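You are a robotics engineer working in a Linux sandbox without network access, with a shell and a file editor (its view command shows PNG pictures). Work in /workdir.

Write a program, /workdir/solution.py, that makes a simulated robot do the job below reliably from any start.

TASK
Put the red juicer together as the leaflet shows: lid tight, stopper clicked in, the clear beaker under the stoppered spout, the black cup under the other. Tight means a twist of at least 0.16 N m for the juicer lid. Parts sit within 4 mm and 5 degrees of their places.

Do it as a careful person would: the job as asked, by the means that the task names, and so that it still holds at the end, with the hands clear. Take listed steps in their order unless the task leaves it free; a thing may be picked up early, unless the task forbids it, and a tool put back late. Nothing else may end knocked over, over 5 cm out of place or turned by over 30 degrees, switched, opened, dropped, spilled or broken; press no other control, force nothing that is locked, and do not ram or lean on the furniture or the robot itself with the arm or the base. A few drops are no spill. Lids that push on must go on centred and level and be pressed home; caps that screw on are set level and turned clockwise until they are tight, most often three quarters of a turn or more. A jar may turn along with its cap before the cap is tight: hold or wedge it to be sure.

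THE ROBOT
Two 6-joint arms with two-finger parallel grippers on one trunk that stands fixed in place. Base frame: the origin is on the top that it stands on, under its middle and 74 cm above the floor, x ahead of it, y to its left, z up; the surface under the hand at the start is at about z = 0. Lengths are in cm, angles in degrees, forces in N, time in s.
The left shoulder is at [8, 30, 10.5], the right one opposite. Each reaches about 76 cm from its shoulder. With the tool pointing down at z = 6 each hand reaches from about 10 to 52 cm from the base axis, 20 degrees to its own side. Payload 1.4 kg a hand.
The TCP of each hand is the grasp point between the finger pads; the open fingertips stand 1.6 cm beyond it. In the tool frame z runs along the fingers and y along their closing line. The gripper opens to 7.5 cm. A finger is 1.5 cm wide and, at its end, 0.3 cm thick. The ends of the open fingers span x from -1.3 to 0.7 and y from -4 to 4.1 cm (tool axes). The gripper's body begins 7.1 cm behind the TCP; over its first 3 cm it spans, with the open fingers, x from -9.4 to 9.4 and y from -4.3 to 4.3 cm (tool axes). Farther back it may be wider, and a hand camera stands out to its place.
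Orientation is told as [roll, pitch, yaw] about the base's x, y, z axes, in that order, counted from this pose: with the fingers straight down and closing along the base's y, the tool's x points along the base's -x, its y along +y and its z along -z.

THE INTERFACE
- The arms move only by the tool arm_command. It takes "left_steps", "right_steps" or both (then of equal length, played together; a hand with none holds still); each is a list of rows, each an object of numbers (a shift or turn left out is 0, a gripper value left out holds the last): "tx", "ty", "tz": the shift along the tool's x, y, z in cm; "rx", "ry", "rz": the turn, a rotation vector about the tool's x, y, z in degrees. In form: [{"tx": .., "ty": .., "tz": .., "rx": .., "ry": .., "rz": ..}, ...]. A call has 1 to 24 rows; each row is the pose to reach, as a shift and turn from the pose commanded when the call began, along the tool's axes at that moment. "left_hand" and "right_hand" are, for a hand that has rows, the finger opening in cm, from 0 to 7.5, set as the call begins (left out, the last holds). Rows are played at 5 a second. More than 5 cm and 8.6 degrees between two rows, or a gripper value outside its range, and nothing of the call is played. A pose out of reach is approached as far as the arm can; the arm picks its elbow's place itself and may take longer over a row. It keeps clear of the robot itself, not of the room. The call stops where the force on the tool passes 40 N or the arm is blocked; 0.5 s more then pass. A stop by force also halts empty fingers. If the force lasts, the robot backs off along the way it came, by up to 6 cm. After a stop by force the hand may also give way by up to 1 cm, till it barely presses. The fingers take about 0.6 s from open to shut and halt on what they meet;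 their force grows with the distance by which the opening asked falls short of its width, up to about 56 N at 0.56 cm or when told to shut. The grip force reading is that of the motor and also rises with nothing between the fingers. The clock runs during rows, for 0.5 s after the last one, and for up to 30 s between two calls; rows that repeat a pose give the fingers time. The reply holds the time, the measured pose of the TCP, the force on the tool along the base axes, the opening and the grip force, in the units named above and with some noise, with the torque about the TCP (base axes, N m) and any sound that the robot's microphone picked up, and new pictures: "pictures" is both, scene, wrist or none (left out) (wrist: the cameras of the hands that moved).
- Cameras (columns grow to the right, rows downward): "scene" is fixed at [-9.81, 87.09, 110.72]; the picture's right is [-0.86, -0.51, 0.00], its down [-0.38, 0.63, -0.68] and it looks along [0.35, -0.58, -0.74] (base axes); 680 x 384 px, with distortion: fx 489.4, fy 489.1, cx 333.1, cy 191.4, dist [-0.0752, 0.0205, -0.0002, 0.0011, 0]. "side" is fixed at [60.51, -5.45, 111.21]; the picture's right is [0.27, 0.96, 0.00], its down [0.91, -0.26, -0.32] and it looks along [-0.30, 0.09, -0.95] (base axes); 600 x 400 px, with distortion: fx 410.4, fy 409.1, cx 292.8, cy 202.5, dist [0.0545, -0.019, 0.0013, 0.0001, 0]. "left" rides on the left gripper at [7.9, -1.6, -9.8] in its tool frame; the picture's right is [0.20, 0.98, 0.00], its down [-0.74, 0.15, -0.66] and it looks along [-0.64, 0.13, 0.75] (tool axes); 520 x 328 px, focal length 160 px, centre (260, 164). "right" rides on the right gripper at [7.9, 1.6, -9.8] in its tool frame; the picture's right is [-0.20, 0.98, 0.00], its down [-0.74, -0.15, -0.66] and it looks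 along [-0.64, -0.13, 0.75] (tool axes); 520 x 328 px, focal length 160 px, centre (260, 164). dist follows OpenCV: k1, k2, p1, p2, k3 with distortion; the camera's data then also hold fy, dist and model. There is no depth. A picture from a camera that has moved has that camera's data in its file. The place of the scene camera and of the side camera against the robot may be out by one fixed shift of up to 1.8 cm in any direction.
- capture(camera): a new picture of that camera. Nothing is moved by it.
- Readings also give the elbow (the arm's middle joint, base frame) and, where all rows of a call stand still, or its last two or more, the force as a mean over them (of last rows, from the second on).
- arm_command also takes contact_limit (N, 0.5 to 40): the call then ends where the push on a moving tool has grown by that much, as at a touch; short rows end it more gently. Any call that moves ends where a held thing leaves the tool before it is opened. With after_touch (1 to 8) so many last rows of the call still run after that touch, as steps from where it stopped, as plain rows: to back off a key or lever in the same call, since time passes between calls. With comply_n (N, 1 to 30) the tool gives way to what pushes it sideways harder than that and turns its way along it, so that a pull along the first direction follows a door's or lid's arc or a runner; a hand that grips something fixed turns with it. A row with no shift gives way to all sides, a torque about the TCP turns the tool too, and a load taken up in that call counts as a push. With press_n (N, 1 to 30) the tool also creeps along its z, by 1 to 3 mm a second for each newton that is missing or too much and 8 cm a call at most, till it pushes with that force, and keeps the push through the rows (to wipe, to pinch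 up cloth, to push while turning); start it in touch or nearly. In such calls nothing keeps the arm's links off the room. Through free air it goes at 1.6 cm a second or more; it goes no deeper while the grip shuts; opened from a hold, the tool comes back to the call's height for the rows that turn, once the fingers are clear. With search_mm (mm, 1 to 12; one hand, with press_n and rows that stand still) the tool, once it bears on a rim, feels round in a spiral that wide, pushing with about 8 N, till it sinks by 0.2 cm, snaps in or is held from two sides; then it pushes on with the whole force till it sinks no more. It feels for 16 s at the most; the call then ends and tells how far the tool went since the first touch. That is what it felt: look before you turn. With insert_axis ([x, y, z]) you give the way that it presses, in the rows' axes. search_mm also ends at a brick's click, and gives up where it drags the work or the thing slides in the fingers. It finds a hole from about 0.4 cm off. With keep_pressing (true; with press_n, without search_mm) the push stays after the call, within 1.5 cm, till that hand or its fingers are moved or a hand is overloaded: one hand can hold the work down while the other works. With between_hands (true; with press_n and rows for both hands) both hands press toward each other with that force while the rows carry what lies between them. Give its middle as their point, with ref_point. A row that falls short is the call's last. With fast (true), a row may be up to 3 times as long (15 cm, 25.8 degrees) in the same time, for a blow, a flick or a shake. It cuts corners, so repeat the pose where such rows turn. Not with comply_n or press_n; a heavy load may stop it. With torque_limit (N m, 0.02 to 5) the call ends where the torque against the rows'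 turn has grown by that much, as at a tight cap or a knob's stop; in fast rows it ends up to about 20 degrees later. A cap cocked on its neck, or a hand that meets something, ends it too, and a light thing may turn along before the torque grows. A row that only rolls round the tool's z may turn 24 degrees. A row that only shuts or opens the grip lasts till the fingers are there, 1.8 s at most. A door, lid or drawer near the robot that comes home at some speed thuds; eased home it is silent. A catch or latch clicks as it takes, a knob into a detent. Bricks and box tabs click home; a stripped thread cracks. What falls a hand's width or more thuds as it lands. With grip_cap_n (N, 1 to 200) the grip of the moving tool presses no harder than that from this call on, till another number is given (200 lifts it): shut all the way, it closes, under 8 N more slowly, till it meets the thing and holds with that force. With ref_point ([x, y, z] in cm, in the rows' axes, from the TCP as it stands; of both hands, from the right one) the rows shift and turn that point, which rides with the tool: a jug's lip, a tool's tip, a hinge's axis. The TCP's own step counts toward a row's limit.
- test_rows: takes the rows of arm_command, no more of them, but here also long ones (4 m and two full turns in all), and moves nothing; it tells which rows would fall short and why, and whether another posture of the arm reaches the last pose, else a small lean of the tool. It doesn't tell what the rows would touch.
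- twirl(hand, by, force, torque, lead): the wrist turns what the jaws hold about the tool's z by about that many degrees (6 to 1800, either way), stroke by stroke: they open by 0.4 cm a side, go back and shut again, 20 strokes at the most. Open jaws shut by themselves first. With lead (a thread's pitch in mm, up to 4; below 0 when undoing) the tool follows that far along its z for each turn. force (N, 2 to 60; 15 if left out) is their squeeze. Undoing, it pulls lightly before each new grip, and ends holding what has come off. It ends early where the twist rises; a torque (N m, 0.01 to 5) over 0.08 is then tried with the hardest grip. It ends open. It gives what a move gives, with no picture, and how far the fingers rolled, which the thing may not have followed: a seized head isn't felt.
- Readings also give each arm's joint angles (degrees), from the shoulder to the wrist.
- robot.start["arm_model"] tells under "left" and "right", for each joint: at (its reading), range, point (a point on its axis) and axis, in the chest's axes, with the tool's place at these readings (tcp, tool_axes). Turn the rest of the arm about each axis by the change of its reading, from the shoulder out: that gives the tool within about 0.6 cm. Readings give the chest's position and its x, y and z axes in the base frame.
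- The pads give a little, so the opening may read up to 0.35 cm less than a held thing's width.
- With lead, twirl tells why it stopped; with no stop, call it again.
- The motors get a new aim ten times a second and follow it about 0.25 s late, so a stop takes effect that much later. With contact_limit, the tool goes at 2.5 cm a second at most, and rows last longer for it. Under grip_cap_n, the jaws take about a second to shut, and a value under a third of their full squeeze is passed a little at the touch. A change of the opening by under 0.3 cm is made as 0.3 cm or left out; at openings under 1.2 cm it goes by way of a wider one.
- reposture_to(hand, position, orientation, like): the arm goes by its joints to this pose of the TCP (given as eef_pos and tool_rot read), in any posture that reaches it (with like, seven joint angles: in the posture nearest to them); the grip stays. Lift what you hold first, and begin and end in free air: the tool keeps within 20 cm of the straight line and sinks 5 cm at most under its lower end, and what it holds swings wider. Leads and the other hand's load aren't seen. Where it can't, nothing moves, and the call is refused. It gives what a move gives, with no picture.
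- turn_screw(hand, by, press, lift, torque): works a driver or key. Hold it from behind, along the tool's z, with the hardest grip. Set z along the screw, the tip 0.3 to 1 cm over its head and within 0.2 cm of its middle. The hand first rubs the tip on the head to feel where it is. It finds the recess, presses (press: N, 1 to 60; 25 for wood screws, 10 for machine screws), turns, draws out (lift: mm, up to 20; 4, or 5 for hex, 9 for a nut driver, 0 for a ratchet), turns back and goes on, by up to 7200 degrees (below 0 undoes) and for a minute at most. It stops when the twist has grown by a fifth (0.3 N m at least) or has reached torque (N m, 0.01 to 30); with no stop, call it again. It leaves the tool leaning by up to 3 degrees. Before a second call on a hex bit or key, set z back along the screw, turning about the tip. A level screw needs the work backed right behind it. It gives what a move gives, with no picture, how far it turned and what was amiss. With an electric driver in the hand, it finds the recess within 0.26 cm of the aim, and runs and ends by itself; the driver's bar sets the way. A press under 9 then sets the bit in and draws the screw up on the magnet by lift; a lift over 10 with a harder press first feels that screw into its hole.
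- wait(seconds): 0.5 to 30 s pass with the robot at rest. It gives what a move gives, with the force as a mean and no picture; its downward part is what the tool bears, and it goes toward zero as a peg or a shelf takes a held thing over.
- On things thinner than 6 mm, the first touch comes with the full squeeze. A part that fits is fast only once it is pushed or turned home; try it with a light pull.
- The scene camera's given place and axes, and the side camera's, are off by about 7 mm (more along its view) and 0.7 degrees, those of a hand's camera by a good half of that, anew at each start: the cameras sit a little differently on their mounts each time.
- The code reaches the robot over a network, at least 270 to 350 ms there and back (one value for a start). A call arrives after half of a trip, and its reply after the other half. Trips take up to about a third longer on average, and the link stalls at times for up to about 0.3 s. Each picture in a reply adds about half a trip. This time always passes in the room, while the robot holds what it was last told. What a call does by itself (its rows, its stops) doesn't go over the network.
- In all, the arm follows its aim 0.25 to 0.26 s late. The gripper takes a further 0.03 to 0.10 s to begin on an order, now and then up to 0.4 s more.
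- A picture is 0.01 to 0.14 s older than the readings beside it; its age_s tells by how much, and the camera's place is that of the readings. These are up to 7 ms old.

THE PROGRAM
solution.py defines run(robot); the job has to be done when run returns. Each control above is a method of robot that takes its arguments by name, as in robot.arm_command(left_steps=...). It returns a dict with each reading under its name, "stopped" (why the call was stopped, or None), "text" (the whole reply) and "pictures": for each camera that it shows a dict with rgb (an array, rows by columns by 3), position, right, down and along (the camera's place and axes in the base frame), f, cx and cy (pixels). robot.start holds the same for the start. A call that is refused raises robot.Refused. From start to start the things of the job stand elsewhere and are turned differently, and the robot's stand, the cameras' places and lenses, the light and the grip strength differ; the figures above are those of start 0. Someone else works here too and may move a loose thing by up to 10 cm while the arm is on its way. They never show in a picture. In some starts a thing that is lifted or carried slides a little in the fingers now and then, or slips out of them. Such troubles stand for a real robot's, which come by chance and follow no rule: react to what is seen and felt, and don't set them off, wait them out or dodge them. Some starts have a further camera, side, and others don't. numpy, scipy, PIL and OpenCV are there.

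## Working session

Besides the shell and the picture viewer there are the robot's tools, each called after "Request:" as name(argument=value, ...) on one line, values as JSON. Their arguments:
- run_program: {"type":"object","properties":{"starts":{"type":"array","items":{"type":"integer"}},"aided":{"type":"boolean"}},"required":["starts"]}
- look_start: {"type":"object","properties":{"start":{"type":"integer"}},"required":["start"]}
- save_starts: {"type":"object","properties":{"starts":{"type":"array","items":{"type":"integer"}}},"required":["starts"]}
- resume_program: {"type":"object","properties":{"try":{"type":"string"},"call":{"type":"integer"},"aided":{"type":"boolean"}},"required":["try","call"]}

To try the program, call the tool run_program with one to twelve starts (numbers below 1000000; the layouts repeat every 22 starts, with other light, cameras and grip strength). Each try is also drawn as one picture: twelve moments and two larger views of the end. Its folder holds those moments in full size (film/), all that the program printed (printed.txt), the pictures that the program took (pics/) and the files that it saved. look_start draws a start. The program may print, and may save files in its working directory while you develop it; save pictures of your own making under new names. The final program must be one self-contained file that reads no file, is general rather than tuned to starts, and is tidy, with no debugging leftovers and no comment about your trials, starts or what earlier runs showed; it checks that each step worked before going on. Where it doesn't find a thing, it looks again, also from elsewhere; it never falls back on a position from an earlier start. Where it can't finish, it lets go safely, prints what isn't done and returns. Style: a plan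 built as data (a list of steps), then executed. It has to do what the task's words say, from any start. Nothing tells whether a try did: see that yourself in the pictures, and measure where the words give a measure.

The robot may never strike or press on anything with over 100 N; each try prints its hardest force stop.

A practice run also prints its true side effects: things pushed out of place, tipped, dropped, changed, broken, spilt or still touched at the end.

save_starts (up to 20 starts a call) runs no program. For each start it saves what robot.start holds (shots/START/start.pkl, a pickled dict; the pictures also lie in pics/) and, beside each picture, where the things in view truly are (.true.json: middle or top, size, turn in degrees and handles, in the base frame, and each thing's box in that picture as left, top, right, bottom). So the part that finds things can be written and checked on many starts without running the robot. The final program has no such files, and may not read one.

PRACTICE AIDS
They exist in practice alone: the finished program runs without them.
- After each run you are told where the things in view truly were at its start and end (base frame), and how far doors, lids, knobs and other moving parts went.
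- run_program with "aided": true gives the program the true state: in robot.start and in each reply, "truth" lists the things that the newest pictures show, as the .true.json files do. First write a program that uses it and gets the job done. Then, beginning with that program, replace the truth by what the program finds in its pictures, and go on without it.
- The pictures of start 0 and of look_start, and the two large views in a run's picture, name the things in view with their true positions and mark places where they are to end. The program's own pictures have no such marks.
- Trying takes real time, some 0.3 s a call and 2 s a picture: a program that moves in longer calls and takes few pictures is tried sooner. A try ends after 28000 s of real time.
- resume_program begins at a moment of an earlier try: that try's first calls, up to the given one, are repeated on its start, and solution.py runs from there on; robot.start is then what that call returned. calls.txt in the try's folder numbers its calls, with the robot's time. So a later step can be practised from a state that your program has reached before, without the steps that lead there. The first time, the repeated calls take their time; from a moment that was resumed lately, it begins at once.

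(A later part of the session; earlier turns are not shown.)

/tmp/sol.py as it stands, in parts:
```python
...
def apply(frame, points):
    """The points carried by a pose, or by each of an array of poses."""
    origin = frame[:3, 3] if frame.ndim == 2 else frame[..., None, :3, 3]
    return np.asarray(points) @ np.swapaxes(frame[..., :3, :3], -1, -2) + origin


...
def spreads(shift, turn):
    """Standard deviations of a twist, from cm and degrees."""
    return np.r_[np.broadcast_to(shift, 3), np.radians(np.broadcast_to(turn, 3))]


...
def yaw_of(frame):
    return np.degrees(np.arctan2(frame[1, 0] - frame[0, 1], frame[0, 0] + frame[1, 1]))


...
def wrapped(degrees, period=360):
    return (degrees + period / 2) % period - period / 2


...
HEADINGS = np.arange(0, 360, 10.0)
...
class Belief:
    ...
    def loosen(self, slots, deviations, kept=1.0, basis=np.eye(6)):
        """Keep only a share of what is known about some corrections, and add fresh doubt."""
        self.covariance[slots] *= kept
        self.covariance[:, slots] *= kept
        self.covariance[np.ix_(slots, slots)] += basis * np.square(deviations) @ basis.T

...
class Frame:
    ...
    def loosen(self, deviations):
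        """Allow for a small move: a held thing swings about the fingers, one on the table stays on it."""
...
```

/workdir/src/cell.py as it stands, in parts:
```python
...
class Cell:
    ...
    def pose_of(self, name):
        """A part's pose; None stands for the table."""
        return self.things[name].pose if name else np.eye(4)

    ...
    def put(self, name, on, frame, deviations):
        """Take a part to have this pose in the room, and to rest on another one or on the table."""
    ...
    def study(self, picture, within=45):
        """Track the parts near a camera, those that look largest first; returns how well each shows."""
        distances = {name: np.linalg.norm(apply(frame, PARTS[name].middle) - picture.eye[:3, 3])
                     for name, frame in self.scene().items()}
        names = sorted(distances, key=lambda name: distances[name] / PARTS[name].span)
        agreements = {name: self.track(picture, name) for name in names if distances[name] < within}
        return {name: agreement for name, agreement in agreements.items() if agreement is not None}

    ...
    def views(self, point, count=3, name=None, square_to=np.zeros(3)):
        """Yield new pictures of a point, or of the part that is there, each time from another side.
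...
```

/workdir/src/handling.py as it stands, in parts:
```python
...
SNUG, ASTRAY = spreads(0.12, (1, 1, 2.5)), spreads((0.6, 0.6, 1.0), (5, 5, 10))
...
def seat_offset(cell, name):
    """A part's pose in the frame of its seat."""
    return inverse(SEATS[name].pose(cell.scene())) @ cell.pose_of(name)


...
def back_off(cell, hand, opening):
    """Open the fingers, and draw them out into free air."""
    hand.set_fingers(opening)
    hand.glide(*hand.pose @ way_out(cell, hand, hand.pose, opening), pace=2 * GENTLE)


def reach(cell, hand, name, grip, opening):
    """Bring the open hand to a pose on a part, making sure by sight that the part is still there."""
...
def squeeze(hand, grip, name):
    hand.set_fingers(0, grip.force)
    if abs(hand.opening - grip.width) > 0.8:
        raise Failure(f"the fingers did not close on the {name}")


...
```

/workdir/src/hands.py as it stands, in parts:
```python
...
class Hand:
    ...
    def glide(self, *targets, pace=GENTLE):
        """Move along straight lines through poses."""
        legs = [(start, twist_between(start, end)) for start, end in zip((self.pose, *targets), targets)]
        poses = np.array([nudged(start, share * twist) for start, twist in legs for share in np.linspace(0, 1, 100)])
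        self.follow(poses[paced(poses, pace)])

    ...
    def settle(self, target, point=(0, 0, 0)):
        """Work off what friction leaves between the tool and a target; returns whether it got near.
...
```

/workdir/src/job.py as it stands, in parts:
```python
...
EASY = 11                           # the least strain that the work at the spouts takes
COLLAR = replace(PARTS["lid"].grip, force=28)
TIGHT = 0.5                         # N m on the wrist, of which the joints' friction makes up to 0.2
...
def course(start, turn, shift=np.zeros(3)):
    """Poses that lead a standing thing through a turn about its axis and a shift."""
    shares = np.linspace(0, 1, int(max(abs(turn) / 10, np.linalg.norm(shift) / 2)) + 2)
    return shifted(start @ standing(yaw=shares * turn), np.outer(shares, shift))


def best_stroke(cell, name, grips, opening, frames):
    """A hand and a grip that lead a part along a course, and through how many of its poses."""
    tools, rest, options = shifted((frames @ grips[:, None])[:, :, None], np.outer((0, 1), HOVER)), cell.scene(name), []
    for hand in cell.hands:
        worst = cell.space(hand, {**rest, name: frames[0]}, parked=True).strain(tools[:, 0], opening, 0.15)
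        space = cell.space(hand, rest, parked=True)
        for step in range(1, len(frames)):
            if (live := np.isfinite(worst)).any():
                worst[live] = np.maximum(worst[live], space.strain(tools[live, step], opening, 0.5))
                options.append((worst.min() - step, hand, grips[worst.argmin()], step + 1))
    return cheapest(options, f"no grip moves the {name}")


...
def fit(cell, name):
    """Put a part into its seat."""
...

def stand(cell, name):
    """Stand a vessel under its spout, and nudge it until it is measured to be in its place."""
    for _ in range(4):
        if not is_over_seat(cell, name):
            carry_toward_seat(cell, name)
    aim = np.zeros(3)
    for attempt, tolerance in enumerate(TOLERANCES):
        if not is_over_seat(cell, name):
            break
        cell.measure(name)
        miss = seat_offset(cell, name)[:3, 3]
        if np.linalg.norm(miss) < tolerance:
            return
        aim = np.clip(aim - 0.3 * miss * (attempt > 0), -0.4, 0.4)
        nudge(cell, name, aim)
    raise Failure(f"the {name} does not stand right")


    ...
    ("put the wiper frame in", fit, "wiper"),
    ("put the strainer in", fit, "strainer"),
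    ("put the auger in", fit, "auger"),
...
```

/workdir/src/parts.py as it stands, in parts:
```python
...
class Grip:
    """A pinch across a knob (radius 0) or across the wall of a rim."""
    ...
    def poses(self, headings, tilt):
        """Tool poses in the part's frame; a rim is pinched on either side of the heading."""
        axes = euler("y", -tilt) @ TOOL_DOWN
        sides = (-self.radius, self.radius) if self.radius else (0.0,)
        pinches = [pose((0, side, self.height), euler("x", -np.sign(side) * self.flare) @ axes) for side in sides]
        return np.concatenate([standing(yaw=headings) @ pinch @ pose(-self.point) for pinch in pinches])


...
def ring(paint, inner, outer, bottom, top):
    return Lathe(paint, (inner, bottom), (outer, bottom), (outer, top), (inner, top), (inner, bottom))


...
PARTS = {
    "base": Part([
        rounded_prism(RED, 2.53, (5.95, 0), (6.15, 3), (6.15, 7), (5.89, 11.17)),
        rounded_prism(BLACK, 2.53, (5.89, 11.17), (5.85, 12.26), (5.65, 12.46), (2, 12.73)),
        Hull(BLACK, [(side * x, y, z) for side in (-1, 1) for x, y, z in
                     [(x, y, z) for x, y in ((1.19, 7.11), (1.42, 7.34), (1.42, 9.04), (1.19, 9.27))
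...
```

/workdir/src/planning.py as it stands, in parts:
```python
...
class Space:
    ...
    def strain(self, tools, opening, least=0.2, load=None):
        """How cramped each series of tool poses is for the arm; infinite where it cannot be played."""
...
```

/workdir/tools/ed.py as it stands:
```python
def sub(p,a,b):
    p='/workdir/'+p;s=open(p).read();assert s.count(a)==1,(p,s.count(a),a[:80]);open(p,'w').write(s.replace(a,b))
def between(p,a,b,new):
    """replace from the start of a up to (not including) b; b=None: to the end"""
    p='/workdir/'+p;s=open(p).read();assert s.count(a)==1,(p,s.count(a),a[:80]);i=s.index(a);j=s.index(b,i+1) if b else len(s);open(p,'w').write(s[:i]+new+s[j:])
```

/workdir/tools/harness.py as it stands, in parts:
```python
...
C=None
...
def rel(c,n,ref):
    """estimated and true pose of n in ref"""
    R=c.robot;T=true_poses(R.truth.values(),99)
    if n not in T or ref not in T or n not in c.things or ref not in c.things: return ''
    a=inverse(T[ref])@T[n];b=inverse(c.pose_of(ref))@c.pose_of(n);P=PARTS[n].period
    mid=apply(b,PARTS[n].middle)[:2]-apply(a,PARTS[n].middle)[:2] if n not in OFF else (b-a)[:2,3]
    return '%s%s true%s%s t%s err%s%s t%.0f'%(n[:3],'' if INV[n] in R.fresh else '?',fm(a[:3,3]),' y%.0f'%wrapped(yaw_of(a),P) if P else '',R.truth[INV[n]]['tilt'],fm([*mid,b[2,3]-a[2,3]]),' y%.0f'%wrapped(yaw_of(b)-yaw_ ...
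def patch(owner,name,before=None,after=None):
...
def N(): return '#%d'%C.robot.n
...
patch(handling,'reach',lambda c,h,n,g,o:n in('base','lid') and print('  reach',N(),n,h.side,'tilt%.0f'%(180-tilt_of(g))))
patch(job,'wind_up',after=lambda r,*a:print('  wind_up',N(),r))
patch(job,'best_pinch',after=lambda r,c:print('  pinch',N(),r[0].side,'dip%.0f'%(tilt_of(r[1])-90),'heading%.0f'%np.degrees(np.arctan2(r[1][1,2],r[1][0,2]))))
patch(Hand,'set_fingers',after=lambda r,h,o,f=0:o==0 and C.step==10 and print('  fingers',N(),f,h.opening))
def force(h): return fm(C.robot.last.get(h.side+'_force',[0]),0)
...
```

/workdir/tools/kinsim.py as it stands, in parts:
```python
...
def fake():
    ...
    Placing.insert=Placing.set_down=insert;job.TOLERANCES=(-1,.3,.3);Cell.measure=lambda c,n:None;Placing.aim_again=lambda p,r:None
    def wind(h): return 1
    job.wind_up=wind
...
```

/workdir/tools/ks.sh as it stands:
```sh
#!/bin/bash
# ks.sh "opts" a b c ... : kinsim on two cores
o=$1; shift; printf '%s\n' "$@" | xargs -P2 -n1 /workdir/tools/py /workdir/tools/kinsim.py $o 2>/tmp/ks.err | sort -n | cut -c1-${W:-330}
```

```bash
cd /workdir && cat src/hands.py && cat src/planning.py && ls runs | tail -30; df -h /workdir | tail -1
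```

```text
from finding import *
# --- cut ---

# ----------------------------------------------------------------------------------------
# One arm with its gripper and camera.  All poses given to it are true poses of the tool.
# ----------------------------------------------------------------------------------------

WIDE_OPEN = 7.5
ROWS_PER_CALL = 24
BRISK, CARRYING, GENTLE = spreads(4.2, 7.2), spreads(3.2, 5.5), spreads(0.8, 3.0)     # longest rows
PARKED = np.array([-45, -42, 122, 38, 90, 0.0])


def read_pose(reply, side):
    return pose(reply[f"{side}_eef_pos"], euler("xyz", *reply[f"{side}_tool_rot"]) @ TOOL_DOWN)


def mirrored(joints, side):
    """A posture of the left arm, for the arm on the given side."""
    return joints if side == "left" else (joints - (0, 0, 0, 0, 180, 0)) * (-1, 1, 1, 1, -1, -1)


def paced(poses, longest):
    """Indices into finely spaced poses that make rows which start and end slowly."""
    shifts = np.linalg.norm(np.diff(poses[:, :3, 3], axis=0), axis=1)
    turns = np.linalg.norm(turn_of(poses[1:, :3, :3] @ np.swapaxes(poses[:-1, :3, :3], 1, 2)), axis=1)
    effort = np.r_[0, np.cumsum(np.maximum(shifts / longest[0], turns / longest[3]))]
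    count = int(effort[-1]) + 3
    speeds = np.minimum(np.minimum(np.arange(count), np.arange(count)[::-1]) / 3 + 1 / 3, 1)
    marks = np.cumsum(speeds) / speeds.sum() * effort[-1]
    return np.minimum(np.searchsorted(effort, marks), len(poses) - 1)


class Hand:
    def __init__(self, robot, side, belief):
        self.robot, self.side, self.belief = robot, side, belief
        self.aim = read_pose(robot.start, side)         # the pose last commanded, as the motors count
        self.tool = Tool(belief, Chain(side, robot.start), self.aim)
        self.mount = inverse(self.aim) @ camera_pose(robot.start["pictures"][side])
        self.camera = Frame(belief, self.tool, self.mount, spreads(0.3, 0.35))
        self.opening, self.twist, self.sounds = robot.start[f"{side}_grip_width"], 0.0, ""
        self.load = None                                # the name of the part that it carries
        self.mishaps = []                               # poses at which a step has failed

    @property
    def pose(self):
        return self.tool.pose

    @property
    def joints(self):
        return self.tool.true_chain().solve(self.pose)

    def spheres(self, joints=None):
        """Rough spheres around the whole arm, as it stands or in a given posture."""
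        chain = self.tool.true_chain()
        joints = self.joints if joints is None else joints
        fingers = beads((-1, 0, -2), (-4, 0, -6), 6.0)
        return np.vstack([carried(chain.forward(joints)[0], np.vstack([fingers, chain.palm])),
                          chain.link_spheres(joints), chain.column])

    def command(self, readings, origin, opening=None, **options):
        """Play rows that lead from an origin to the given poses.  Returns whether they were cut short."""
        steps = inverse(origin) @ np.array(readings)
        shifts, turns = steps[:, :3, 3], turn_of(steps)
        rows = np.c_[shifts, np.degrees(turns)].tolist()
        options[f"{self.side}_steps"] = [dict(zip(("tx", "ty", "tz", "rx", "ry", "rz"), row)) for row in rows]
        if opening is not None:
            options[f"{self.side}_hand"] = float(np.clip(opening, 0, WIDE_OPEN))
        try:
            reply = self.robot.arm_command(**options)
        except self.robot.Refused as refusal:
            raise Failure(f"a move of the {self.side} hand was refused ({refusal})") from refusal
        self.tool.moved_to(read_pose(reply, self.side))
        self.opening, self.twist = reply[f"{self.side}_grip_width"], reply[f"{self.side}_moment"][2]
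        self.sounds += str(reply.get("heard") or "")
        stopped = reply["stopped"] or ""
        short = bool(stopped) or any("out of reach" in key for key in reply)
        self.aim = self.tool.reading if short else self.aim @ pose(shifts[-1], rotation(turns[-1]))
        if "left the tool" in stopped:
            name, self.load = self.load or "grip", None
            raise Failure(f"the {self.side} hand lost the {name}")
        if stopped and not options.keys() & {"torque_limit", "search_mm"}:
            raise Failure(stopped)
        return short

    def follow(self, poses, **options):
        """Move through true poses, counted from where the tool has got to."""
        readings, origin = [self.tool.reading_for(target) for target in poses], self.tool.reading
        for first in range(0, len(readings), ROWS_PER_CALL):
            batch = readings[first:first + ROWS_PER_CALL]
            if self.command(batch, origin, **options):
                return True
            origin = batch[-1]
        return False

    def glide(self, *targets, pace=GENTLE):
        """Move along straight lines through poses."""
        legs = [(start, twist_between(start, end)) for start, end in zip((self.pose, *targets), targets)]
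        poses = np.array([nudged(start, share * twist) for start, twist in legs for share in np.linspace(0, 1, 100)])
        self.follow(poses[paced(poses, pace)])

    def haul(self, *targets, within):
        """Glide with a load that makes the arm give, and pull on until it has followed."""
        self.glide(*targets, pace=1.5 * GENTLE)
        for _ in range(3):
            if not self.is_at(targets[-1], within):
                self.glide(targets[-1], pace=1.5 * GENTLE)

    def swing(self, postures, **options):
        """Move through free air along straight lines of the joints."""
        joints = np.vstack([np.linspace(a, b, int(6 * np.abs(a - b).max()) + 2)
                            for a, b in zip(postures, postures[1:])])
        poses = self.tool.true_chain().forward(joints)[0]
        self.follow(poses[paced(poses, CARRYING if self.load else BRISK)], **options)
        self.aim = self.tool.reading

    def settle(self, target, point=(0, 0, 0)):
        """Work off what friction leaves between the tool and a target; returns whether it got near.

        What counts most is the place of a point that rides with the tool.
        """
        for _ in range(4):
            miss = twist_between(self.pose @ pose(point), target @ pose(point))
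            if (np.abs(miss) > spreads(0.1, 0.7)).any():
                self.follow([target])
        self.aim = self.tool.reading
        return self.is_at(target, spreads(0.55, 4))

    def is_at(self, target, within):
        return (np.abs(twist_between(self.pose, target)) < within).all()

    def lean(self, target, rows=2):
        """Go toward a near pose while in touch with something, without building up side force.

        The command is set beyond the target by the present lag, within bounds.
        """
        lag = np.clip(twist_between(self.tool.reading, self.aim), -spreads(0.4, 1.2), spreads(0.4, 1.2))
        self.aim_at(nudged(self.tool.reading_for(target), lag), rows)

    def aim_at(self, reading, rows):
        twist = twist_between(self.aim, reading)
        rows = max(rows, int(np.abs(twist / CARRYING).max() * 1.8) + 1)
        return self.command([nudged(self.aim, share * twist) for share in np.linspace(0, 1, rows + 1)[1:]], self.aim)

    def relax(self):
        """Take back the push of a command that lies beyond where the tool has got to."""
        self.aim_at(self.tool.reading, 2)

    def feel_round(self, millimetres):
        """Press down lightly and spiral outward till the held part sinks."""
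        down = (-self.pose[2, :3]).tolist()
        self.command([self.aim] * 2, self.aim, press_n=4, search_mm=millimetres, insert_axis=down)
        self.aim = self.tool.reading

    def set_fingers(self, opening, force=200):
        self.command([self.aim] * 2, self.aim, opening, grip_cap_n=force)

    def capture(self):
        """A picture from the hand's camera, with the hand's own shape hidden."""
        data = self.robot.capture(camera=self.side)["pictures"][self.side]
        self.tool.moved_to(camera_pose(data) @ inverse(self.mount))
        picture = Picture(data, self.camera)
        self.hide_from(picture)
        return picture

    def hide_from(self, picture):
        for piece in FINGER:
            for side in (-1, 1):
                picture.hide_hull(apply(self.pose, (np.array(piece) + (0, self.opening / 2, 0)) * (1, side, 1)))
        for xs, ys, zs in (((-9.2, 0.7), (-6.2, 6.2), (-8, -6.3)), ((-8.5, 0), (-4.5, 4.5), (-13, -8))):
            picture.hide_hull(apply(self.pose, [(x, y, z) for x in xs for y in ys for z in zs]))

    def check_mount(self, picture):
        """Learn from the open fingers' edges how the camera sits on the hand."""
        points, tangents = along_lines(FINGER_EDGES[:, 0], FINGER_EDGES[:, 1], 0.1)
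        points = points + (0, self.opening / 2, 0)
        outline = Outline(np.vstack([points, points * (1, -1, 1)]), np.vstack([tangents, tangents * (-1, 1, -1)]),
                          np.full((2 * len(points), 3), 0.7))
        outline.weights *= 0.3
        jacobian = relative_jacobian(self.tool, self.camera)
        prior = self.belief.doubt(jacobian) + MODEL_ERROR
        twist, posterior, agreement = outline.fit(picture, self.pose, prior, outline.search(picture, self.pose, prior))
        if agreement > 0.7:
            self.belief.update(jacobian, prior, twist, posterior)
        picture.refresh()
from functools import cache, partial
from itertools import pairwise, product
from scipy.sparse.csgraph import dijkstra
from scipy.spatial.distance import cdist
from kinematics import *
# --- cut ---

# ----------------------------------------------------------------------------------------
# Free space, paths and the choice of grips.
# ----------------------------------------------------------------------------------------

FAR = 3.0                           # clearances are told up to here
HEADINGS = np.arange(0, 360, 10.0)
TILTS = np.arange(10, 81, 5.0)
DETOURS = ((0, 5), (0, 12), (0, 20), (6, 1), (6, 8))        # so far back along the fingers, and so far up
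SIDESTEPS = np.array(list(product((0, -1, 1), repeat=3)))


class Failure(Exception):
    """A step did not work out."""


def gaps(tree, points, radii):
    return tree.query(points, eps=0.05, distance_upper_bound=FAR + radii.max())[0] - radii


def cramp(rooms):
    """A cost that grows as the gaps to the obstacles close."""
    return (1.5 / np.maximum(rooms + 0.1, 0.1) - 1.5 / (FAR + 0.1)).sum(-1)


class Route:
    """The search for a way between two postures that keeps a margin, or as much room as there is near its ends."""

    def __init__(self, chain, clearances, ends, margin):
        self.chain, self.clearances, self.ends, self.margin = chain, clearances, np.array(ends), margin
        self.tools, self.rooms = chain.forward(self.ends)[0], clearances(self.ends)
        self.leeway = min(3, chain.leeway(self.ends).min() - 1)

    def free(self, postures):
        away = cdist(self.chain.forward(postures)[0][:, :3, 3], self.tools[:, :3, 3])
        needed = np.minimum(self.margin, (self.rooms - 0.25 + 0.15 * away[..., None]).min(1))
        return (self.clearances(postures) > needed).all(1) & (self.chain.leeway(postures) > self.leeway)

    def passable(self, a, b):
        postures = np.linspace(a, b, int(np.abs(a - b).max() / 2) + 9)[1:-1]
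        return all(self.free(postures[first::7]).all() for first in (3, 0, 6, 1, 5, 2, 4))

    def over_the_top(self):
        """The shortest way through a few postures above the ends, or None; legs are only tried when needed."""
        drawn = [shifted(self.tools @ pose(-back * UP), rise * UP) for back, rise in DETOURS]
        folded = [self.ends + (0, -lift, bend, 0, 0, 0) for lift, bend in ((12, 0), (25, 0), (25, 15), (40, 15))]
        raised = [self.ends * (1, 0, 0, 0, 1, 1) + (0, *angles, 0, 0) for angles in ((-40, 105, 60), (-25, 75, 65))]
        nodes = np.vstack([*self.chain.solve(np.array(drawn)), *folded, *raised])
        nodes = np.vstack([self.ends, nodes[self.free(nodes)]])
        lengths, passable = cdist(nodes, nodes) ** 1.1 + 30, cache(lambda a, b: self.passable(nodes[a], nodes[b]))
        while (before := dijkstra(lengths, indices=1, return_predecessors=True)[1])[0] >= 0:
            way = [0]
            while way[-1] != 1:
                way.append(before[way[-1]])
            blocked = next((leg for leg in pairwise(way) if not passable(*leg)), None)
            if blocked is None:
                return list(nodes[way])
            lengths[blocked] = lengths[blocked[::-1]] = 0
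        return None

    def extend(self, tree, target):
        """Add to a tree of ways the one that gets as near to a posture as it can; returns whether it got there."""
        way = tree[np.linalg.norm([way[-1] - target for way in tree], axis=1).argmin()]
        postures, count = np.linspace(way[-1], target, int(np.abs(way[-1] - target).max() / 1.5) + 3)[1:], 0
        while count < len(postures) and (free := self.free(postures[count:count + 6])).all():
            count += 6
        count += free.argmin()
        if count >= len(postures):
            tree.append([*way, target])
        elif count > 1:
            tree.append([*way, postures[count - 2]])
        return count >= len(postures)

    def by_exploring(self, rounds=250):
        """Grow a tree of ways from each end until the two meet; returns the straightened way, or None."""
        trees, random = [[[end]] for end in self.ends], np.random.default_rng(0)
        for own, other in [trees, trees[::-1]] * rounds:
            self.extend(own, own[random.integers(len(own))][-1] + random.normal(size=6) * random.uniform(3, 30))
            if self.extend(other, own[-1][-1]):
                way, rest = [self.ends[0]], trees[0][-1][1:] + trees[1][-1][-2::-1]
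                while rest:
                    skip = next((k for k in range(len(rest) - 1, 0, -1) if self.passable(way[-1], rest[k])), 0)
                    way, rest = way + [rest[skip]], rest[skip + 1:]
                return way
        return None


class Space:
    """What one arm has to keep clear of: the table, parts, clutter, the mast and the other arm."""

    def __init__(self, chain, parts, clutter, other_arm, mishaps):
        self.chain, self.parts, self.clutter, self.mishaps = chain, parts, clutter, mishaps
        self.robot = np.vstack([MAST_SPHERES + (0, 0, 0, 1), other_arm + (0, 0, 0, 3)])

    def gaps_to_things(self, spheres):
        """For each set of spheres, its narrowest gap to the clutter and to each part."""
        points, radii = spheres[..., :3], spheres[..., 3]
        rooms = [gaps(self.clutter, points, radii + 1.2).min(-1)]
        for name, frame in self.parts.items():
            part, local, room = PARTS[name], apply(inverse(frame), points), np.full(radii.shape, FAR)
            near = ((np.hypot(local[..., 0], local[..., 1]) < part.radius + FAR + radii)
                    & (np.abs(local[..., 2] - part.height / 2) < part.height / 2 + FAR + radii))
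            if near.any():
                room[near] = gaps(part.tree, local[near], radii[near])
            rooms.append(room.min(-1))
        return np.minimum(np.stack(rooms, axis=-1), FAR)

    def clearances(self, joints, opening, load=None):
        """For each posture, the gap to each obstacle; load is a held part's name and pose in the tool."""
        tools = self.chain.forward(joints)[0]
        hand = self.chain.hand_spheres(tools, opening)
        if load:
            skin = apply(load[1], PARTS[load[0]].skin)
            hand = np.concatenate([hand, carried(tools, np.insert(skin, 3, 0.4, axis=1))], axis=1)
        spheres = np.concatenate([hand, self.chain.link_spheres(joints)], axis=1)
        rooms = [(spheres[..., 2] - spheres[..., 3]).min(1)]
        for mine, theirs in ((spheres, self.robot), (hand, self.chain.column + (0, 0, 0, 1.6))):
            flat = mine.reshape(-1, 4)
            apart = (cdist(flat[:, :3], theirs[:, :3]) - theirs[:, 3]).min(1) - flat[:, 3]
            rooms.append(apart.reshape(len(mine), -1).min(1))
        return np.c_[np.minimum(np.transpose(rooms), FAR), self.gaps_to_things(spheres)]

    def strain(self, tools, opening, least=0.2, load=None):
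        """How cramped each series of tool poses is for the arm; infinite where it cannot be played."""
        joints = self.chain.solve(tools)
        leeway = self.chain.leeway(joints).min(1)
        cost = np.where(leeway > 4, (np.maximum(30 - leeway, 0) / 12) ** 2, np.inf)
        for mishap in self.mishaps:
            apart = ((tools - mishap)[..., :3, :] * (3, 3, 3, 0.25)) ** 2
            cost += 5 * np.exp(-apart.sum((-1, -2)).min(1) / 2)
        rooms = np.full((len(tools), len(self.parts) + 4), FAR)
        for postures in np.swapaxes(joints, 0, 1):
            live = np.isfinite(cost) & (rooms.min(1) > least)
            if live.any():
                rooms[live] = np.minimum(rooms[live], self.clearances(postures[live], opening, load))
        return np.where(rooms.min(1) > least, cost + cramp(rooms), np.inf)

    def escape(self, posture, clearances):
        """Postures that lead in small steps from a cramped one to where there is more room."""
        steps, shifts = [posture], np.outer((0.5, 1), SIDESTEPS).reshape(2, -1, 3)
        for _ in range(12):
            options = self.chain.solve(shifted(self.chain.forward(steps[-1])[0], shifts))
            halfway, whole = (cramp(clearances(postures)) for postures in options)
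            cost = halfway + whole + np.maximum(12 - self.chain.leeway(options[1]), 0)
            if cost.min() > cost[0] - 0.03:
                break
            steps.append(options[1, cost.argmin()])
        return steps

    def path(self, start, goal, opening, load=None):
        """Postures that lead from start to goal along straight lines of the joints, or None."""
        clearances = partial(self.clearances, opening=opening, load=load)
        for margin in (2.9, 1.7):
            if way := Route(self.chain, clearances, (start, goal), margin).over_the_top():
                return way
        first, last = self.escape(start, clearances), self.escape(goal, clearances)
        for margin in (1.7, 0.9, 0.4):
            route = Route(self.chain, clearances, (first[-1], last[-1]), margin)
            if way := route.over_the_top() or route.by_exploring():
                return [*first[:-1], *way, *last[-2::-1]]
        return None

    def strains(self, name, frame, way, opening, least):
        """The strain of each grip on a part that moves from a pose along a straight way."""
        result = np.full(awkwardness(name).shape, np.inf)
        usable = np.broadcast_to(np.isfinite(awkwardness(name)).any(-1, keepdims=True), result.shape)
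        tools = shifted(frame @ grips(name)[usable][:, None], np.linspace(0, 1, 3)[:, None] * way)
        result[usable] = self.strain(tools, opening, least)
        return result


@cache
def grips(name):
    """Tool poses on a part, by tilt, side of the rim and heading."""
    poses = [PARTS[name].grip.poses(HEADINGS, tilt) for tilt in TILTS]
    return np.reshape(poses, (len(TILTS), -1, len(HEADINGS), 4, 4))


@cache
def awkwardness(name):
    """A cost for each grip: infinite where the open hand would meet the part itself or the table under it."""
    part = PARTS[name]
    finger = FINGER_SPHERES + (0, part.grip.opening / 2, 0, 0)
    camera = np.c_[HAND_CAMERA * [(1, 1, 1), (1, -1, 1)], (2.1, 2.1)]
    spheres = carried(grips(name), np.vstack([finger, finger * (1, -1, 1, 1), PALM_SPHERES, camera]))
    room = np.minimum(gaps(part.tree, spheres[..., :3], spheres[..., 3]).min(-1), 0.6)
    above_table = (spheres[..., 2] - spheres[..., 3]).min(-1)
    return np.where((room > 0.05) & (above_table > 0.5), 5 * (0.6 - room) + TILTS[:, None, None] / 40, np.inf)


def turned(strains, degrees):
    """The strains of the same grips once the part is turned about its axis."""
    return np.roll(strains, -round(degrees / HEADINGS[1]), axis=-1)


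def fitting_turns(name):
    """The turns about its own axis that leave a part as it was."""
    return np.arange(0, 360, PARTS[name].period or HEADINGS[1])


def best_grip(name, pickings, placings=None):
    """Of strains by hand for taking and for leaving a part: the least sum, its hand and its grip."""
    options = []
    for hand, picking in pickings.items():
        placing = np.min([turned(placings[hand], turn) for turn in fitting_turns(name)], axis=0) if placings else 0
        total = picking + placing + awkwardness(name)
        options.append((total.min(), hand, grips(name)[np.unravel_index(total.argmin(), total.shape)]))
    return min(options, key=lambda option: option[0])
027_start54
027_start59
027_start60
027_start61
027_start63
027_start64
027_start65
029_start67
029_start69
029_start70
029_start72
029_start74
029_start75
029_start77
029_start78
030_start72
031_start0
031_start13
031_start7
032_start0
032_start13
032_start7
033_start220
033_start221
033_start222
033_start223
033_start224
033_start225
033_start226
033_start227
/dev/vda        252G   12G   70G  15% /
```

```bash
cd /workdir && for f in runs/02[1-9]_start*/dev.txt runs/03*_start*/dev.txt; do r=$(basename $(dirname $f)); a=$(grep -m1 '= wip' $f | cut -c1-70); b=$(grep FINAL $f | grep -o '!!wip[^ ]* [^ ]* [^ ]*'); echo "$r $a $b"; done | grep wip | awk '{print}' | cut -c1-120; cat view/ev033.txt | cut -c1-100
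```

```text
021_start0  !!wip(-29.3 -32.7 -13.1)y9
021_start1    = wip true(-0.1 -0.1 13.1) y-1 t0 err(0.1 0.0 0.0) y0 t0 
021_start11    = wip true(0.0 0.1 13.1) y0 t0 err(-0.1 -0.1 -0.0) y-1 t0 
021_start12    = wip true(0.2 -0.0 13.1) y1 t0 err(-0.1 -0.0 0.0) y-1 t0 
021_start3    = wip true(0.1 0.0 13.1) y1 t0 err(-0.2 -0.0 -0.1) y-1 t0 
021_start4    = wip true(0.1 0.1 13.1) y0 t0 err(-0.1 -0.0 -0.0) y0 t0 
021_start6    = wip true(-0.1 -0.1 13.1) y1 t0 err(0.2 0.2 -0.0) y0 t0 
021_start9    = wip true(-0.1 0.0 13.1) y-2 t0 err(0.1 0.1 -0.0) y1 t0 
022_start0  !!wip(-7.7 -18.5 -0.6)y-12
022_start10    = wip true(-0.0 -0.2 13.1) y-1 t0 err(0.0 0.1 0.1) y1 t0 
022_start13    = wip true(0.2 0.1 13.1) y0 t0 err(-0.1 -0.0 -0.0) y-0 t0 
022_start2    = wip true(0.0 -0.1 13.1) y0 t0 err(0.1 0.0 0.1) y1 t0 
022_start4    = wip true(0.0 -0.1 13.1) y0 t0 err(-0.1 0.0 -0.0) y0 t0 
022_start5    = wip true(0.1 -0.2 13.1) y5 t0 err(-0.0 0.2 -0.1) y-2 t0 
022_start7    = wip true(0.1 0.1 13.1) y1 t0 err(-0.0 0.0 -0.0) y-0 t0 
022_start8    = wip true(0.2 -0.1 13.1) y3 t0 err(-0.2 0.1 -0.1) y-2 t0 
024_start14  !!wip(-15.8 -24.9 -0.6)y37
024_start16  !!wip(-21.0 -22.2 -0.6)y-30
024_start17  !!wip(-12.4 -17.7 -0.6)y85
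024_start18  !!wip(-14.5 -16.1 -0.6)y29
024_start19  !!wip(-13.2 -21.3 -0.6)y-16
024_start20  !!wip(-0.4 -18.1 -0.6)y-15
024_start21  !!wip(-25.5 -14.6 -0.6)y33
024_start37  !!wip(-12.8 -17.2 -0.6)y34
025_start44  !!wip(-7.7 -18.5 -0.6)y-12
025_start46  !!wip(-12.7 -21.8 -0.6)y63
025_start48  !!wip(-12.9 -18.1 -0.6)y29
025_start58  !!wip(-15.8 -24.9 -0.6)y37
025_start59  !!wip(-12.8 -17.2 -0.6)y34
025_start60  !!wip(-21.0 -22.2 -0.6)y-30
025_start62  !!wip(-14.5 -16.1 -0.6)y29
025_start63  !!wip(-13.2 -21.3 -0.6)y-16
026_start44    = wip true(0.0 0.0 13.1) y-4 t0 err(-0.1 -0.1 0.1) y2 t0 
026_start46    = wip true(0.0 0.1 13.1) y-1 t0 err(0.0 -0.1 0.0) y0 t0 
026_start48    = wip true(0.1 0.1 13.1) y-1 t0 err(-0.2 -0.0 -0.0) y-0 t0 
026_start58    = wip true(-0.0 0.1 13.1) y-1 t0 err(0.0 -0.0 0.0) y1 t0 
026_start59    = wip true(0.1 0.0 13.1) y0 t0 err(-0.1 0.1 -0.0) y0 t0 
026_start60    = wip true(0.1 0.1 13.1) y0 t0 err(-0.0 -0.2 -0.0) y-0 t0 !!wip(0.1 0.1 0.0)y-7
026_start62    = wip true(0.1 -0.1 13.1) y0 t0 err(0.0 -0.0 0.0) y-0 t0 
026_start63    = wip true(0.1 0.0 13.1) y4 t0 err(-0.2 0.0 0.0) y-2 t1 
027_start46    = wip true(0.1 -0.1 13.1) y0 t0 err(-0.1 -0.0 0.0) y-0 t0 
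027_start54    = wip true(0.1 -0.1 13.1) y-1 t0 err(-0.1 0.0 0.0) y1 t0 
027_start59    = wip true(0.0 0.0 13.1) y0 t0 err(-0.0 0.1 -0.0) y0 t0 
027_start60    = wip true(-0.2 0.1 13.1) y0 t0 err(0.2 -0.1 -0.0) y-0 t0 
027_start61    = wip true(-0.2 -0.1 13.1) y0 t0 err(0.1 -0.0 0.0) y-1 t0 
027_start63    = wip true(0.0 0.0 13.1) y1 t0 err(-0.1 0.1 0.0) y-1 t0 
027_start64    = wip true(0.1 -0.2 13.1) y1 t0 err(-0.0 0.0 0.0) y-1 t0 
027_start65    = wip true(-0.0 -0.0 13.1) y0 t0 err(0.0 -0.0 0.0) y0 t0 
029_start67    = wip true(0.2 -0.0 13.1) y0 t0 err(-0.1 -0.0 -0.0) y0 t0 
029_start69    = wip true(0.2 -0.1 13.1) y0 t0 err(-0.2 -0.1 0.0) y1 t0 
029_start70    = wip true(-0.2 -0.1 13.1) y-1 t0 err(0.1 0.0 0.0) y0 t1 
029_start72    = wip true(0.0 0.0 13.1) y0 t0 err(0.0 0.1 -0.0) y0 t0 
029_start74    = wip true(0.0 -0.1 13.1) y-1 t0 err(-0.1 0.1 -0.0) y-1 t0 
029_start75    = wip true(-0.3 -0.1 13.1) y-1 t0 err(0.2 0.2 -0.0) y-0 t0 
029_start77    = wip true(0.1 0.2 13.1) y1 t0 err(-0.0 -0.1 0.0) y-0 t0 
029_start78    = wip true(0.0 0.1 13.1) y0 t0 err(-0.0 0.0 0.0) y-0 t0 
031_start0  !!wip(-7.7 -18.5 -0.6)y-12
031_start13  !!wip(-10.7 -15.1 -0.6)y-10
031_start7  !!wip(-7.4 27.5 -0.6)y69
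032_start0  !!wip(-7.7 -18.5 -0.6)y-12
032_start13  !!wip(-10.7 -15.1 -0.6)y-10
032_start7  !!wip(-7.4 27.5 -0.6)y69
220 49.5 -4.4 -83; 49.2 -4.0 -84; 48.2 -4.3 -88; 48.2 -4.4; 48.1 -4.5; 48.1 -4.4; 48.2 -4.3; 46.8 6.
221 37.2 3.6 33; 37.1 3.1 33; 38.0 2.2 33; 38.0 2.2; 38.0 2.4; 37.9 2.4; 37.9 2.4; 29.0 -3.7; 46.8 8
222 54.3 11.2 -48; 53.9 11.2 -47; 53.4 10.4 132; 53.4 10.4; 53.2 10.3; 53.3 10.3; 53.3 10.4; 46.1 18
223 37.0 29.2 76; 37.3 29.0 77; 38.5 29.0 77; 38.5 29.1; 38.4 28.9; 38.5 29.0; 38.5 29.1; 35.8 18.6;
224 43.5 0.0 101; 43.9 -0.2 101; 45.0 0.2 101; 45.0 0.1; 44.9 0.2; 45.0 0.2; 45.0 0.2; 46.8 -10.4; 4
225 49.1 -15.8 -88; 48.9 -15.7 -88; 47.9 -16.0 -88; 47.9 -15.9; 47.7 -15.9; 47.8 -16.0; 47.8 -15.9; 
226 43.2 -0.2 -10; 42.8 -0.5 -11; 43.0 -1.6 168; 43.0 -1.5; 43.0 -1.6; 42.9 -1.6; 43.0 -1.6; 32.1 0.
227 41.2 28.5 -98; 41.0 28.7 -98; 40.0 28.6 -98; 39.9 28.6; 39.8 28.7; 39.9 28.5; 40.0 28.5; 41.5 39
```

```bash
cd /workdir && cat src/belief.py && sed -n 1,110p src/geometry.py
```

```text
import copy
from scipy.linalg import block_diag
from planning import *
# --- cut ---

# ----------------------------------------------------------------------------------------
# What is known of every pose, as one Kalman filter.  The arms' readings are off by some
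# degrees, so their errors are estimated along with the cameras' mounts and the parts' places.
# ----------------------------------------------------------------------------------------

STANDING = (1, 1, 0.01, 0.01, 0.01, 1)      # scales the doubt about a thing that stands on the table
TOPPLED = (1, 1, 0.15, 0.5, 0.5, 1.3)       # about one that lies on its side
PINCHED = (1, 0.6, 1, 0.7, 1, 0.7)          # and about one between the fingers, in the tool's axes


class Belief:
    """The joint covariance of small corrections to all its members."""

    def __init__(self):
        self.members, self.covariance = [], np.zeros((0, 0))

    def enrol(self, member, deviations):
        member.slots = np.arange(len(deviations)) + len(self.covariance)
        self.members.append(member)
        self.covariance = block_diag(self.covariance, np.diag(deviations ** 2))

    def loosen(self, slots, deviations, kept=1.0, basis=np.eye(6)):
        """Keep only a share of what is known about some corrections, and add fresh doubt."""
        self.covariance[slots] *= kept
        self.covariance[:, slots] *= kept
        self.covariance[np.ix_(slots, slots)] += basis * np.square(deviations) @ basis.T

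    def tried(self, guess, bar=np.inf):
        """Call a function that scores a guess.  Unless the score is over a bar, all that it has changed is undone."""
        members, covariance = list(self.members), self.covariance.copy()
        states = [dict(vars(member)) for member in members]
        score = guess()
        if score <= bar:
            self.members, self.covariance = members, covariance
            for member, state in zip(members, states):
                vars(member).update(state)
        return score

    def doubt(self, jacobian):
        return jacobian @ self.covariance @ jacobian.T

    def update(self, jacobian, prior, twist, posterior=None):
        """Take in that a twist with the prior covariance came out as given, with the posterior."""
        gain = self.covariance @ jacobian.T @ np.linalg.inv(prior)
        for member in self.members:
            member.correct(gain[member.slots] @ twist)
        if posterior is not None:
            self.covariance -= gain @ (prior - posterior) @ gain.T
            self.covariance = (self.covariance + self.covariance.T) / 2


class Frame:
    """An uncertain pose that rides on a parent: a tool, another frame, or None for the room."""

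    def __init__(self, belief, parent, local, deviations):
        self.belief, self.parent, self.local = belief, parent, local
        belief.enrol(self, deviations)

    @property
    def pose(self):
        return self.parent.pose @ self.local if self.parent else self.local

    def jacobian(self):
        """How the corrections move this frame, as twists about the room's origin."""
        result = self.parent.jacobian() if self.parent else np.zeros((6, len(self.belief.covariance)))
        result[:, self.slots] = adjoint(self.pose)
        return result

    def correct(self, change):
        self.local = twisted(self.local, change)

    def reset(self, parent, local, deviations):
        self.parent, self.local = parent, local
        self.belief.loosen(self.slots, deviations, kept=0)

    def loosen(self, deviations):
        """Allow for a small move: a held thing swings about the fingers, one on the table stays on it."""
        if isinstance(self.parent, Tool):
            self.belief.loosen(self.slots, deviations * PINCHED, basis=adjoint(inverse(self.local)))
        elif self.parent:
            self.belief.loosen(self.slots, deviations)
        else:
            scales = TOPPLED if is_toppled(self.local) else STANDING
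            self.belief.loosen(self.slots, deviations * scales, basis=adjoint(pose(axes=self.local[:3, :3].T)))

    def rides_on(self, frames):
        return self in frames or (isinstance(self.parent, Frame) and self.parent.rides_on(frames))

    def ride_on(self, parent):
        """Change the parent, keeping the pose and all that is known about it."""
        rows, covariance = relative_jacobian(self, parent), self.belief.covariance
        self.parent, self.local = parent, inverse(parent.pose) @ self.pose if parent else self.pose
        covariance[self.slots] = rows @ covariance
        covariance[:, self.slots] = covariance @ rows.T

    def frozen(self):
        """A frame that stays where this one is now, and shares its doubt."""
        twin = Frame(self.belief, self, np.eye(4), np.zeros(6))
        twin.ride_on(None)
        return twin

    def doubt(self, observer=None):
        """The covariance of this frame's twist against an observer, or against the room."""
        return self.belief.doubt(relative_jacobian(self, observer))


class Tool:
    """Where a tool truly is, given where its motors say that it is."""
    OFFSETS, STAND, PLAY = slice(0, 6), slice(6, 12), slice(12, 18)
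    SAG = np.radians([0, 0, 0, 0.6, 0.9, 0.64])       # for each N m of load
    PLAY_SPREAD = spreads(0.1, 0.25)                    # what the model misses; it fades with travel

    def __init__(self, belief, chain, reading):
        self.belief, self.chain, self.reading = belief, chain, reading
        self.errors = np.r_[np.zeros(6), 0, 0, -0.5, 0, np.radians(-0.9), 0, np.zeros(6)]
        belief.enrol(self, np.r_[np.radians([0.4, 0.5, 0.5, 3, 1.5, 2]), spreads((1.2, 0.8, 0.8), (0.3, 0.5, 0.01)),
                                 self.PLAY_SPREAD])

    @property
    def pose(self):
        return self.truly(self.reading)

    def posture(self, reading):
        """The true joint angles, and the pose of the arm's stand against its nominal place."""
        joints, foot = self.chain.solve(reading), pose(self.chain.foot)
        stand = twisted(foot, self.errors[self.STAND]) @ inverse(foot)
        return joints + np.degrees(self.errors[self.OFFSETS] + self.SAG * self.chain.wrist_loads(joints)), stand

    def truly(self, reading):
        joints, stand = self.posture(reading)
        return twisted(stand @ self.chain.forward(joints)[0], self.errors[self.PLAY])

    def reading_for(self, target):
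        """The reading at which the tool truly has the target pose."""
        reading = self.chain.forward(self.true_chain().solve(target) - np.degrees(self.errors[self.OFFSETS]))[0]
        for _ in range(3):
            reading = reading @ inverse(self.truly(reading)) @ target
        return reading

    def true_chain(self):
        """The arm's chain with its foot and joint limits where they truly are."""
        chain = copy.copy(self.chain)
        chain.foot = chain.foot + self.errors[self.STAND][:3]
        chain.limits = chain.limits + np.degrees(self.errors[self.OFFSETS])[:, None]
        return chain

    def jacobian(self):
        joints, stand = self.posture(self.reading)
        points, axes = self.chain.axes(joints)
        result = np.zeros((6, len(self.belief.covariance)))
        result[:, self.slots] = np.hstack([adjoint(stand) @ np.vstack([np.cross(points, axes).T, axes.T]),
                                           adjoint(stand @ pose(self.chain.foot)), adjoint(self.pose)])
        return result

    def correct(self, change):
        self.errors = self.errors + change

    def moved_to(self, reading):
        kept = np.exp(-np.linalg.norm(twist_between(self.reading, reading) / spreads(25, 60)))
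        self.errors[self.PLAY] *= kept
        self.belief.loosen(self.slots[self.PLAY], self.PLAY_SPREAD * np.sqrt(1 - kept ** 2), kept)
        self.reading = reading


def relative_jacobian(frame, observer):
    """How the corrections move a frame against an observer, as twists in its own axes."""
    return adjoint(inverse(frame.pose)) @ (frame.jacobian() - (observer.jacobian() if observer else 0))
import numpy as np
from scipy.spatial import ConvexHull
from scipy.spatial.transform import Rotation
# --- cut ---

# ----------------------------------------------------------------------------------------
# Poses and solids.  Lengths are in cm; a pose is a 4 x 4 matrix.
# ----------------------------------------------------------------------------------------

UP = np.array([0.0, 0.0, 1.0])
TOOL_DOWN = np.diag([-1.0, 1.0, -1.0])


def rotation(vector):
    """The matrix of a rotation vector in radians."""
    return Rotation.from_rotvec(vector).as_matrix()


def euler(order, *degrees):
    """Rotation matrices from turns about the named axes; the angles may be arrays."""
    angles = np.stack(np.broadcast_arrays(*degrees), axis=-1)
    matrices = Rotation.from_euler(order, angles.reshape(-1, len(order)), degrees=True).as_matrix()
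    return matrices.reshape(*angles.shape[:-1], 3, 3)


def turn_of(matrix):
    """The rotation vector, in radians, of a rotation matrix or pose."""
    return Rotation.from_matrix(matrix[..., :3, :3]).as_rotvec()


def pose(position=(0, 0, 0), axes=np.eye(3)):
    """A pose, or an array of them."""
    result = np.zeros((*np.broadcast_shapes(np.shape(position)[:-1], np.shape(axes)[:-2]), 4, 4))
    result[..., :3, :3], result[..., :3, 3], result[..., 3, 3] = axes, position, 1
    return result


def standing(x=0.0, y=0.0, z=0.0, yaw=0.0):
    return pose(np.stack(np.broadcast_arrays(x, y, z), axis=-1), euler("z", yaw))


def inverse(frame):
    return pose(-frame[:3, :3].T @ frame[:3, 3], frame[:3, :3].T)


def apply(frame, points):
    """The points carried by a pose, or by each of an array of poses."""
    origin = frame[:3, 3] if frame.ndim == 2 else frame[..., None, :3, 3]
    return np.asarray(points) @ np.swapaxes(frame[..., :3, :3], -1, -2) + origin


def nudged(frame, twist):
    """The pose shifted by twist[:3] and turned about its origin by twist[3:], in world axes."""
    return pose(frame[:3, 3] + twist[:3], rotation(twist[3:]) @ frame[:3, :3])


def twisted(frame, twist):
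    """The pose shifted by twist[:3] and turned about its origin by twist[3:], in its own axes."""
    return frame @ pose(twist[:3], rotation(twist[3:]))


def adjoint(frame):
    """The matrix that takes a twist from a frame's own axes and origin to its parent's."""
    axes = frame[:3, :3]
    return np.block([[axes, np.cross(frame[:3, 3], axes.T).T], [np.zeros((3, 3)), axes]])


def spreads(shift, turn):
    """Standard deviations of a twist, from cm and degrees."""
    return np.r_[np.broadcast_to(shift, 3), np.radians(np.broadcast_to(turn, 3))]


def twist_between(start, end):
    return np.r_[end[:3, 3] - start[:3, 3], turn_of(end[:3, :3] @ start[:3, :3].T)]


def shifted(frame, shift):
    return pose(frame[..., :3, 3] + shift, frame[..., :3, :3])


def yaw_of(frame):
    return np.degrees(np.arctan2(frame[1, 0] - frame[0, 1], frame[0, 0] + frame[1, 1]))


def tilt_of(frame):
    return np.degrees(np.arccos(np.clip(frame[2, 2], -1, 1)))


def is_toppled(frame):
    return tilt_of(frame) > 45


def wrapped(degrees, period=360):
    return (degrees + period / 2) % period - period / 2


def unit(vectors):
    return vectors / np.maximum(np.linalg.norm(vectors, axis=-1, keepdims=True), 1e-9)


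def along_lines(starts, ends, spacing):
    """Points spread over line segments, and the direction of the segment at each."""
    counts = np.round(np.linalg.norm(ends - starts, axis=1) / spacing + 0.25).astype(int)
    line = np.repeat(np.arange(len(counts)), counts)
    share = (np.arange(len(line)) - (np.cumsum(counts) - counts)[line] + 0.5) / counts[line]
    spans = (ends - starts)[line]
    return starts[line] + share[:, None] * spans, unit(spans)


def circle(radius, height, spacing):
```

```bash
cd /workdir && cat > /tmp/e1.py <<'EOF'
from ed import *
sub('src/job.py','''COLLAR = replace(''','''RING = Grip(4.42, 4.75, 0.35, 1.4, 0.35)        # on the wiper frame, deep in the drum
RING_GRIPS = np.concatenate([RING.poses(HEADINGS, tilt) for tilt in range(15, 41, 5)])
COLLAR = replace(''')
sub('src/job.py','''def best_stroke(cell, name, grips, opening, frames):''','''def best_stroke(cell, name, grips, opening, frames, margins=(0.15, 0.5)):''')
sub('src/job.py','''strain(tools[:, 0], opening, 0.15)''','''strain(tools[:, 0], opening, margins[0])''')
sub('src/job.py','''space.strain(tools[live, step], opening, 0.5))''','''space.strain(tools[live, step], opening, margins[1]))''')
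sub('src/job.py','''def stand(cell, name):''','''def wiper_skew(cell):
    """By how many degrees the wiper frame is seen to be turned from its place."""
    wiper = cell.things["wiper"]
    wiper.loosen(spreads(0.1, (0, 0, 4)))
    for fresh in cell.views(apply(wiper.pose, PARTS["wiper"].middle), 1, "wiper"):
        cell.study(fresh[0])
    return wrapped(yaw_of(seat_offset(cell, "wiper")), PARTS["wiper"].period)


def straighten_wiper(cell):
    """The wiper frame can turn as it falls into its seat; turn it back by its upper ring."""
    for _ in range(3):
        fit(cell, "wiper")
        if abs(skew := wiper_skew(cell)) < 3:
            return
        frames = course(cell.pose_of("wiper"), -skew)
        try:
            hand, grip, _ = best_stroke(cell, "wiper", RING_GRIPS, RING.opening, frames, (0, 0))
        except Failure:
            break
        reach(cell, hand, "wiper", grip, RING.opening)
        squeeze(hand, RING, "wiper frame")
        frames = course(cell.pose_of("wiper"), -skew)
        hand.glide(*frames[1:] @ grip)
        hand.settle(frames[-1] @ grip)
        cell.put("wiper", "drum", frames[-1], SNUG)
        back_off(cell, hand, RING.opening)
    if abs(skew := wiper_skew(cell)) > 4:
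        print(f"The wiper frame stays turned by {abs(skew):.0f} degrees.")


def stand(cell, name):''')
sub('src/job.py','''    ("put the strainer in", fit, "strainer"),''','''    ("turn its blades toward the spouts", straighten_wiper),
    ("put the strainer in", fit, "strainer"),''')
sub('tools/harness.py','''o==0 and C.step==10 and''','''o==0 and C.step==11 and''')
sub('tools/harness.py','''patch(job,'wind_up',''','''patch(job,'wiper_skew',after=lambda r,c:print('  skew',N(),'%.1f'%r,rel(c,'wiper','drum')))
patch(job,'wind_up',''')
sub('tools/kinsim.py','''    def wind(h): return 1''','''    sk=[0,6]
    def skew(c):
        for f in c.views(apply(c.pose_of('wiper'),PARTS['wiper'].middle),1,'wiper'): pass
        return sk.pop() if sk else 0
    job.wiper_skew=skew;Cell.hand_picture=lambda c,h,lasting=False:None;Cell.fixed_pictures=lambda c:[]
    def wind(h): return 1''')
EOF
tools/py /tmp/e1.py; grep -n '"wiper": Seat' src/handling.py; cat tools/dev.py | head -60
```

```text
45:    "wiper": Seat("drum", standing(z=0.6), (0, 0, 8.0), drop=2.0, play=30),
import sys; sys.path.insert(0,'/workdir/src')
import pickle,json,glob,os,time,cv2,numpy as np
np.set_printoptions(precision=2,suppress=True,linewidth=170)
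from geometry import *
NAMES={'juicer base':'base','juicer drum':'drum','wiper frame':'wiper','juicer strainer':'strainer','auger':'auger','hopper':'hopper','pusher':'pusher','juice beaker':'beaker','pulp cup':'cup','juicer lid':'lid','spout stopper':'stopper'}
OFF={'base':(0,1.43),'drum':(-.23,1.09)}
def load(s):
    d=pickle.load(open(f'/workdir/shots/{s}/start.pkl','rb'));T={}
    for f in glob.glob(f'/workdir/shots/{s}/pics/*.true.json'):
        for t in json.load(open(f))['things']: T[t['name']]=t
    return d,T
def save(name,rgb): cv2.imwrite('/workdir/view/'+name,cv2.cvtColor(np.ascontiguousarray(rgb),cv2.COLOR_RGB2BGR))
def true_poses(truth,tilt=3):
    return {NAMES[t['name']]:standing(*t['centre'][:2],t['foot_top_z'][0],t['yaw'])@standing(*-np.array(OFF.get(NAMES[t['name']],(0.,0.)))) for t in truth if t['name'] in NAMES and t['tilt']<tilt}
def true_clutter(truth):
    from parts import circle
    P=[[500,0,0]];D=None
    for t in truth:
        if 'bottle' in t['name']: P+=[np.r_[t['centre'][:2],z] for z in range(0,9,2)]
        if t['name']=='leaflet': D=t['centre'][1]
    if D is not None: P+=[(52.3+z*.5,D+y,z) for y in range(-20,21,2) for z in range(0,27,2)]
    return np.array(P,float)
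```

```bash
cd /workdir && tools/py - <<'EOF'
from ed import *
sub('src/job.py','("turn its blades toward the spouts", straighten_wiper)','("turn it as the leaflet shows", straighten_wiper)')
EOF
time W=260 tools/ks.sh '' 0 3 7 16; tail -5 /tmp/ks.err
```

```text
0 ok t44 move15(0 0)(t7) move15(0 0)(t6) stay dru:l60 wip:l55 str:r55 ~5 aug:r60 lid:r55 hop:r60 pus:r70 sto:l50 bea:l50 cup:r35
3 ok t59 move-105(0 0)(t26) stay dru:l55 wip:l45 str:l45 aug:l55 lid:l45 hop:l55 pus:l60 sto:r50 bea:l50 ~2 cup:l45 ~5
7 ok t34 stay dru:l45>(36 60) dru:l45 wip:l45 str:l45 aug:l55 lid:l45 hop:l55 pus:l60 sto:l50 bea:l45 cup:r45
16 ok t74 move-45(-4 -4)(t20) stay dru:l20>(38 46) dru:l55 wip:l50 str:l55 aug:l65 lid:l60 hop:l60 pus:l70 sto:r50 bea:l55 cup:r35>(30 -12) cup:l45 ~20
real	2m20.004s
user	3m29.862s
sys	0m6.469s
```

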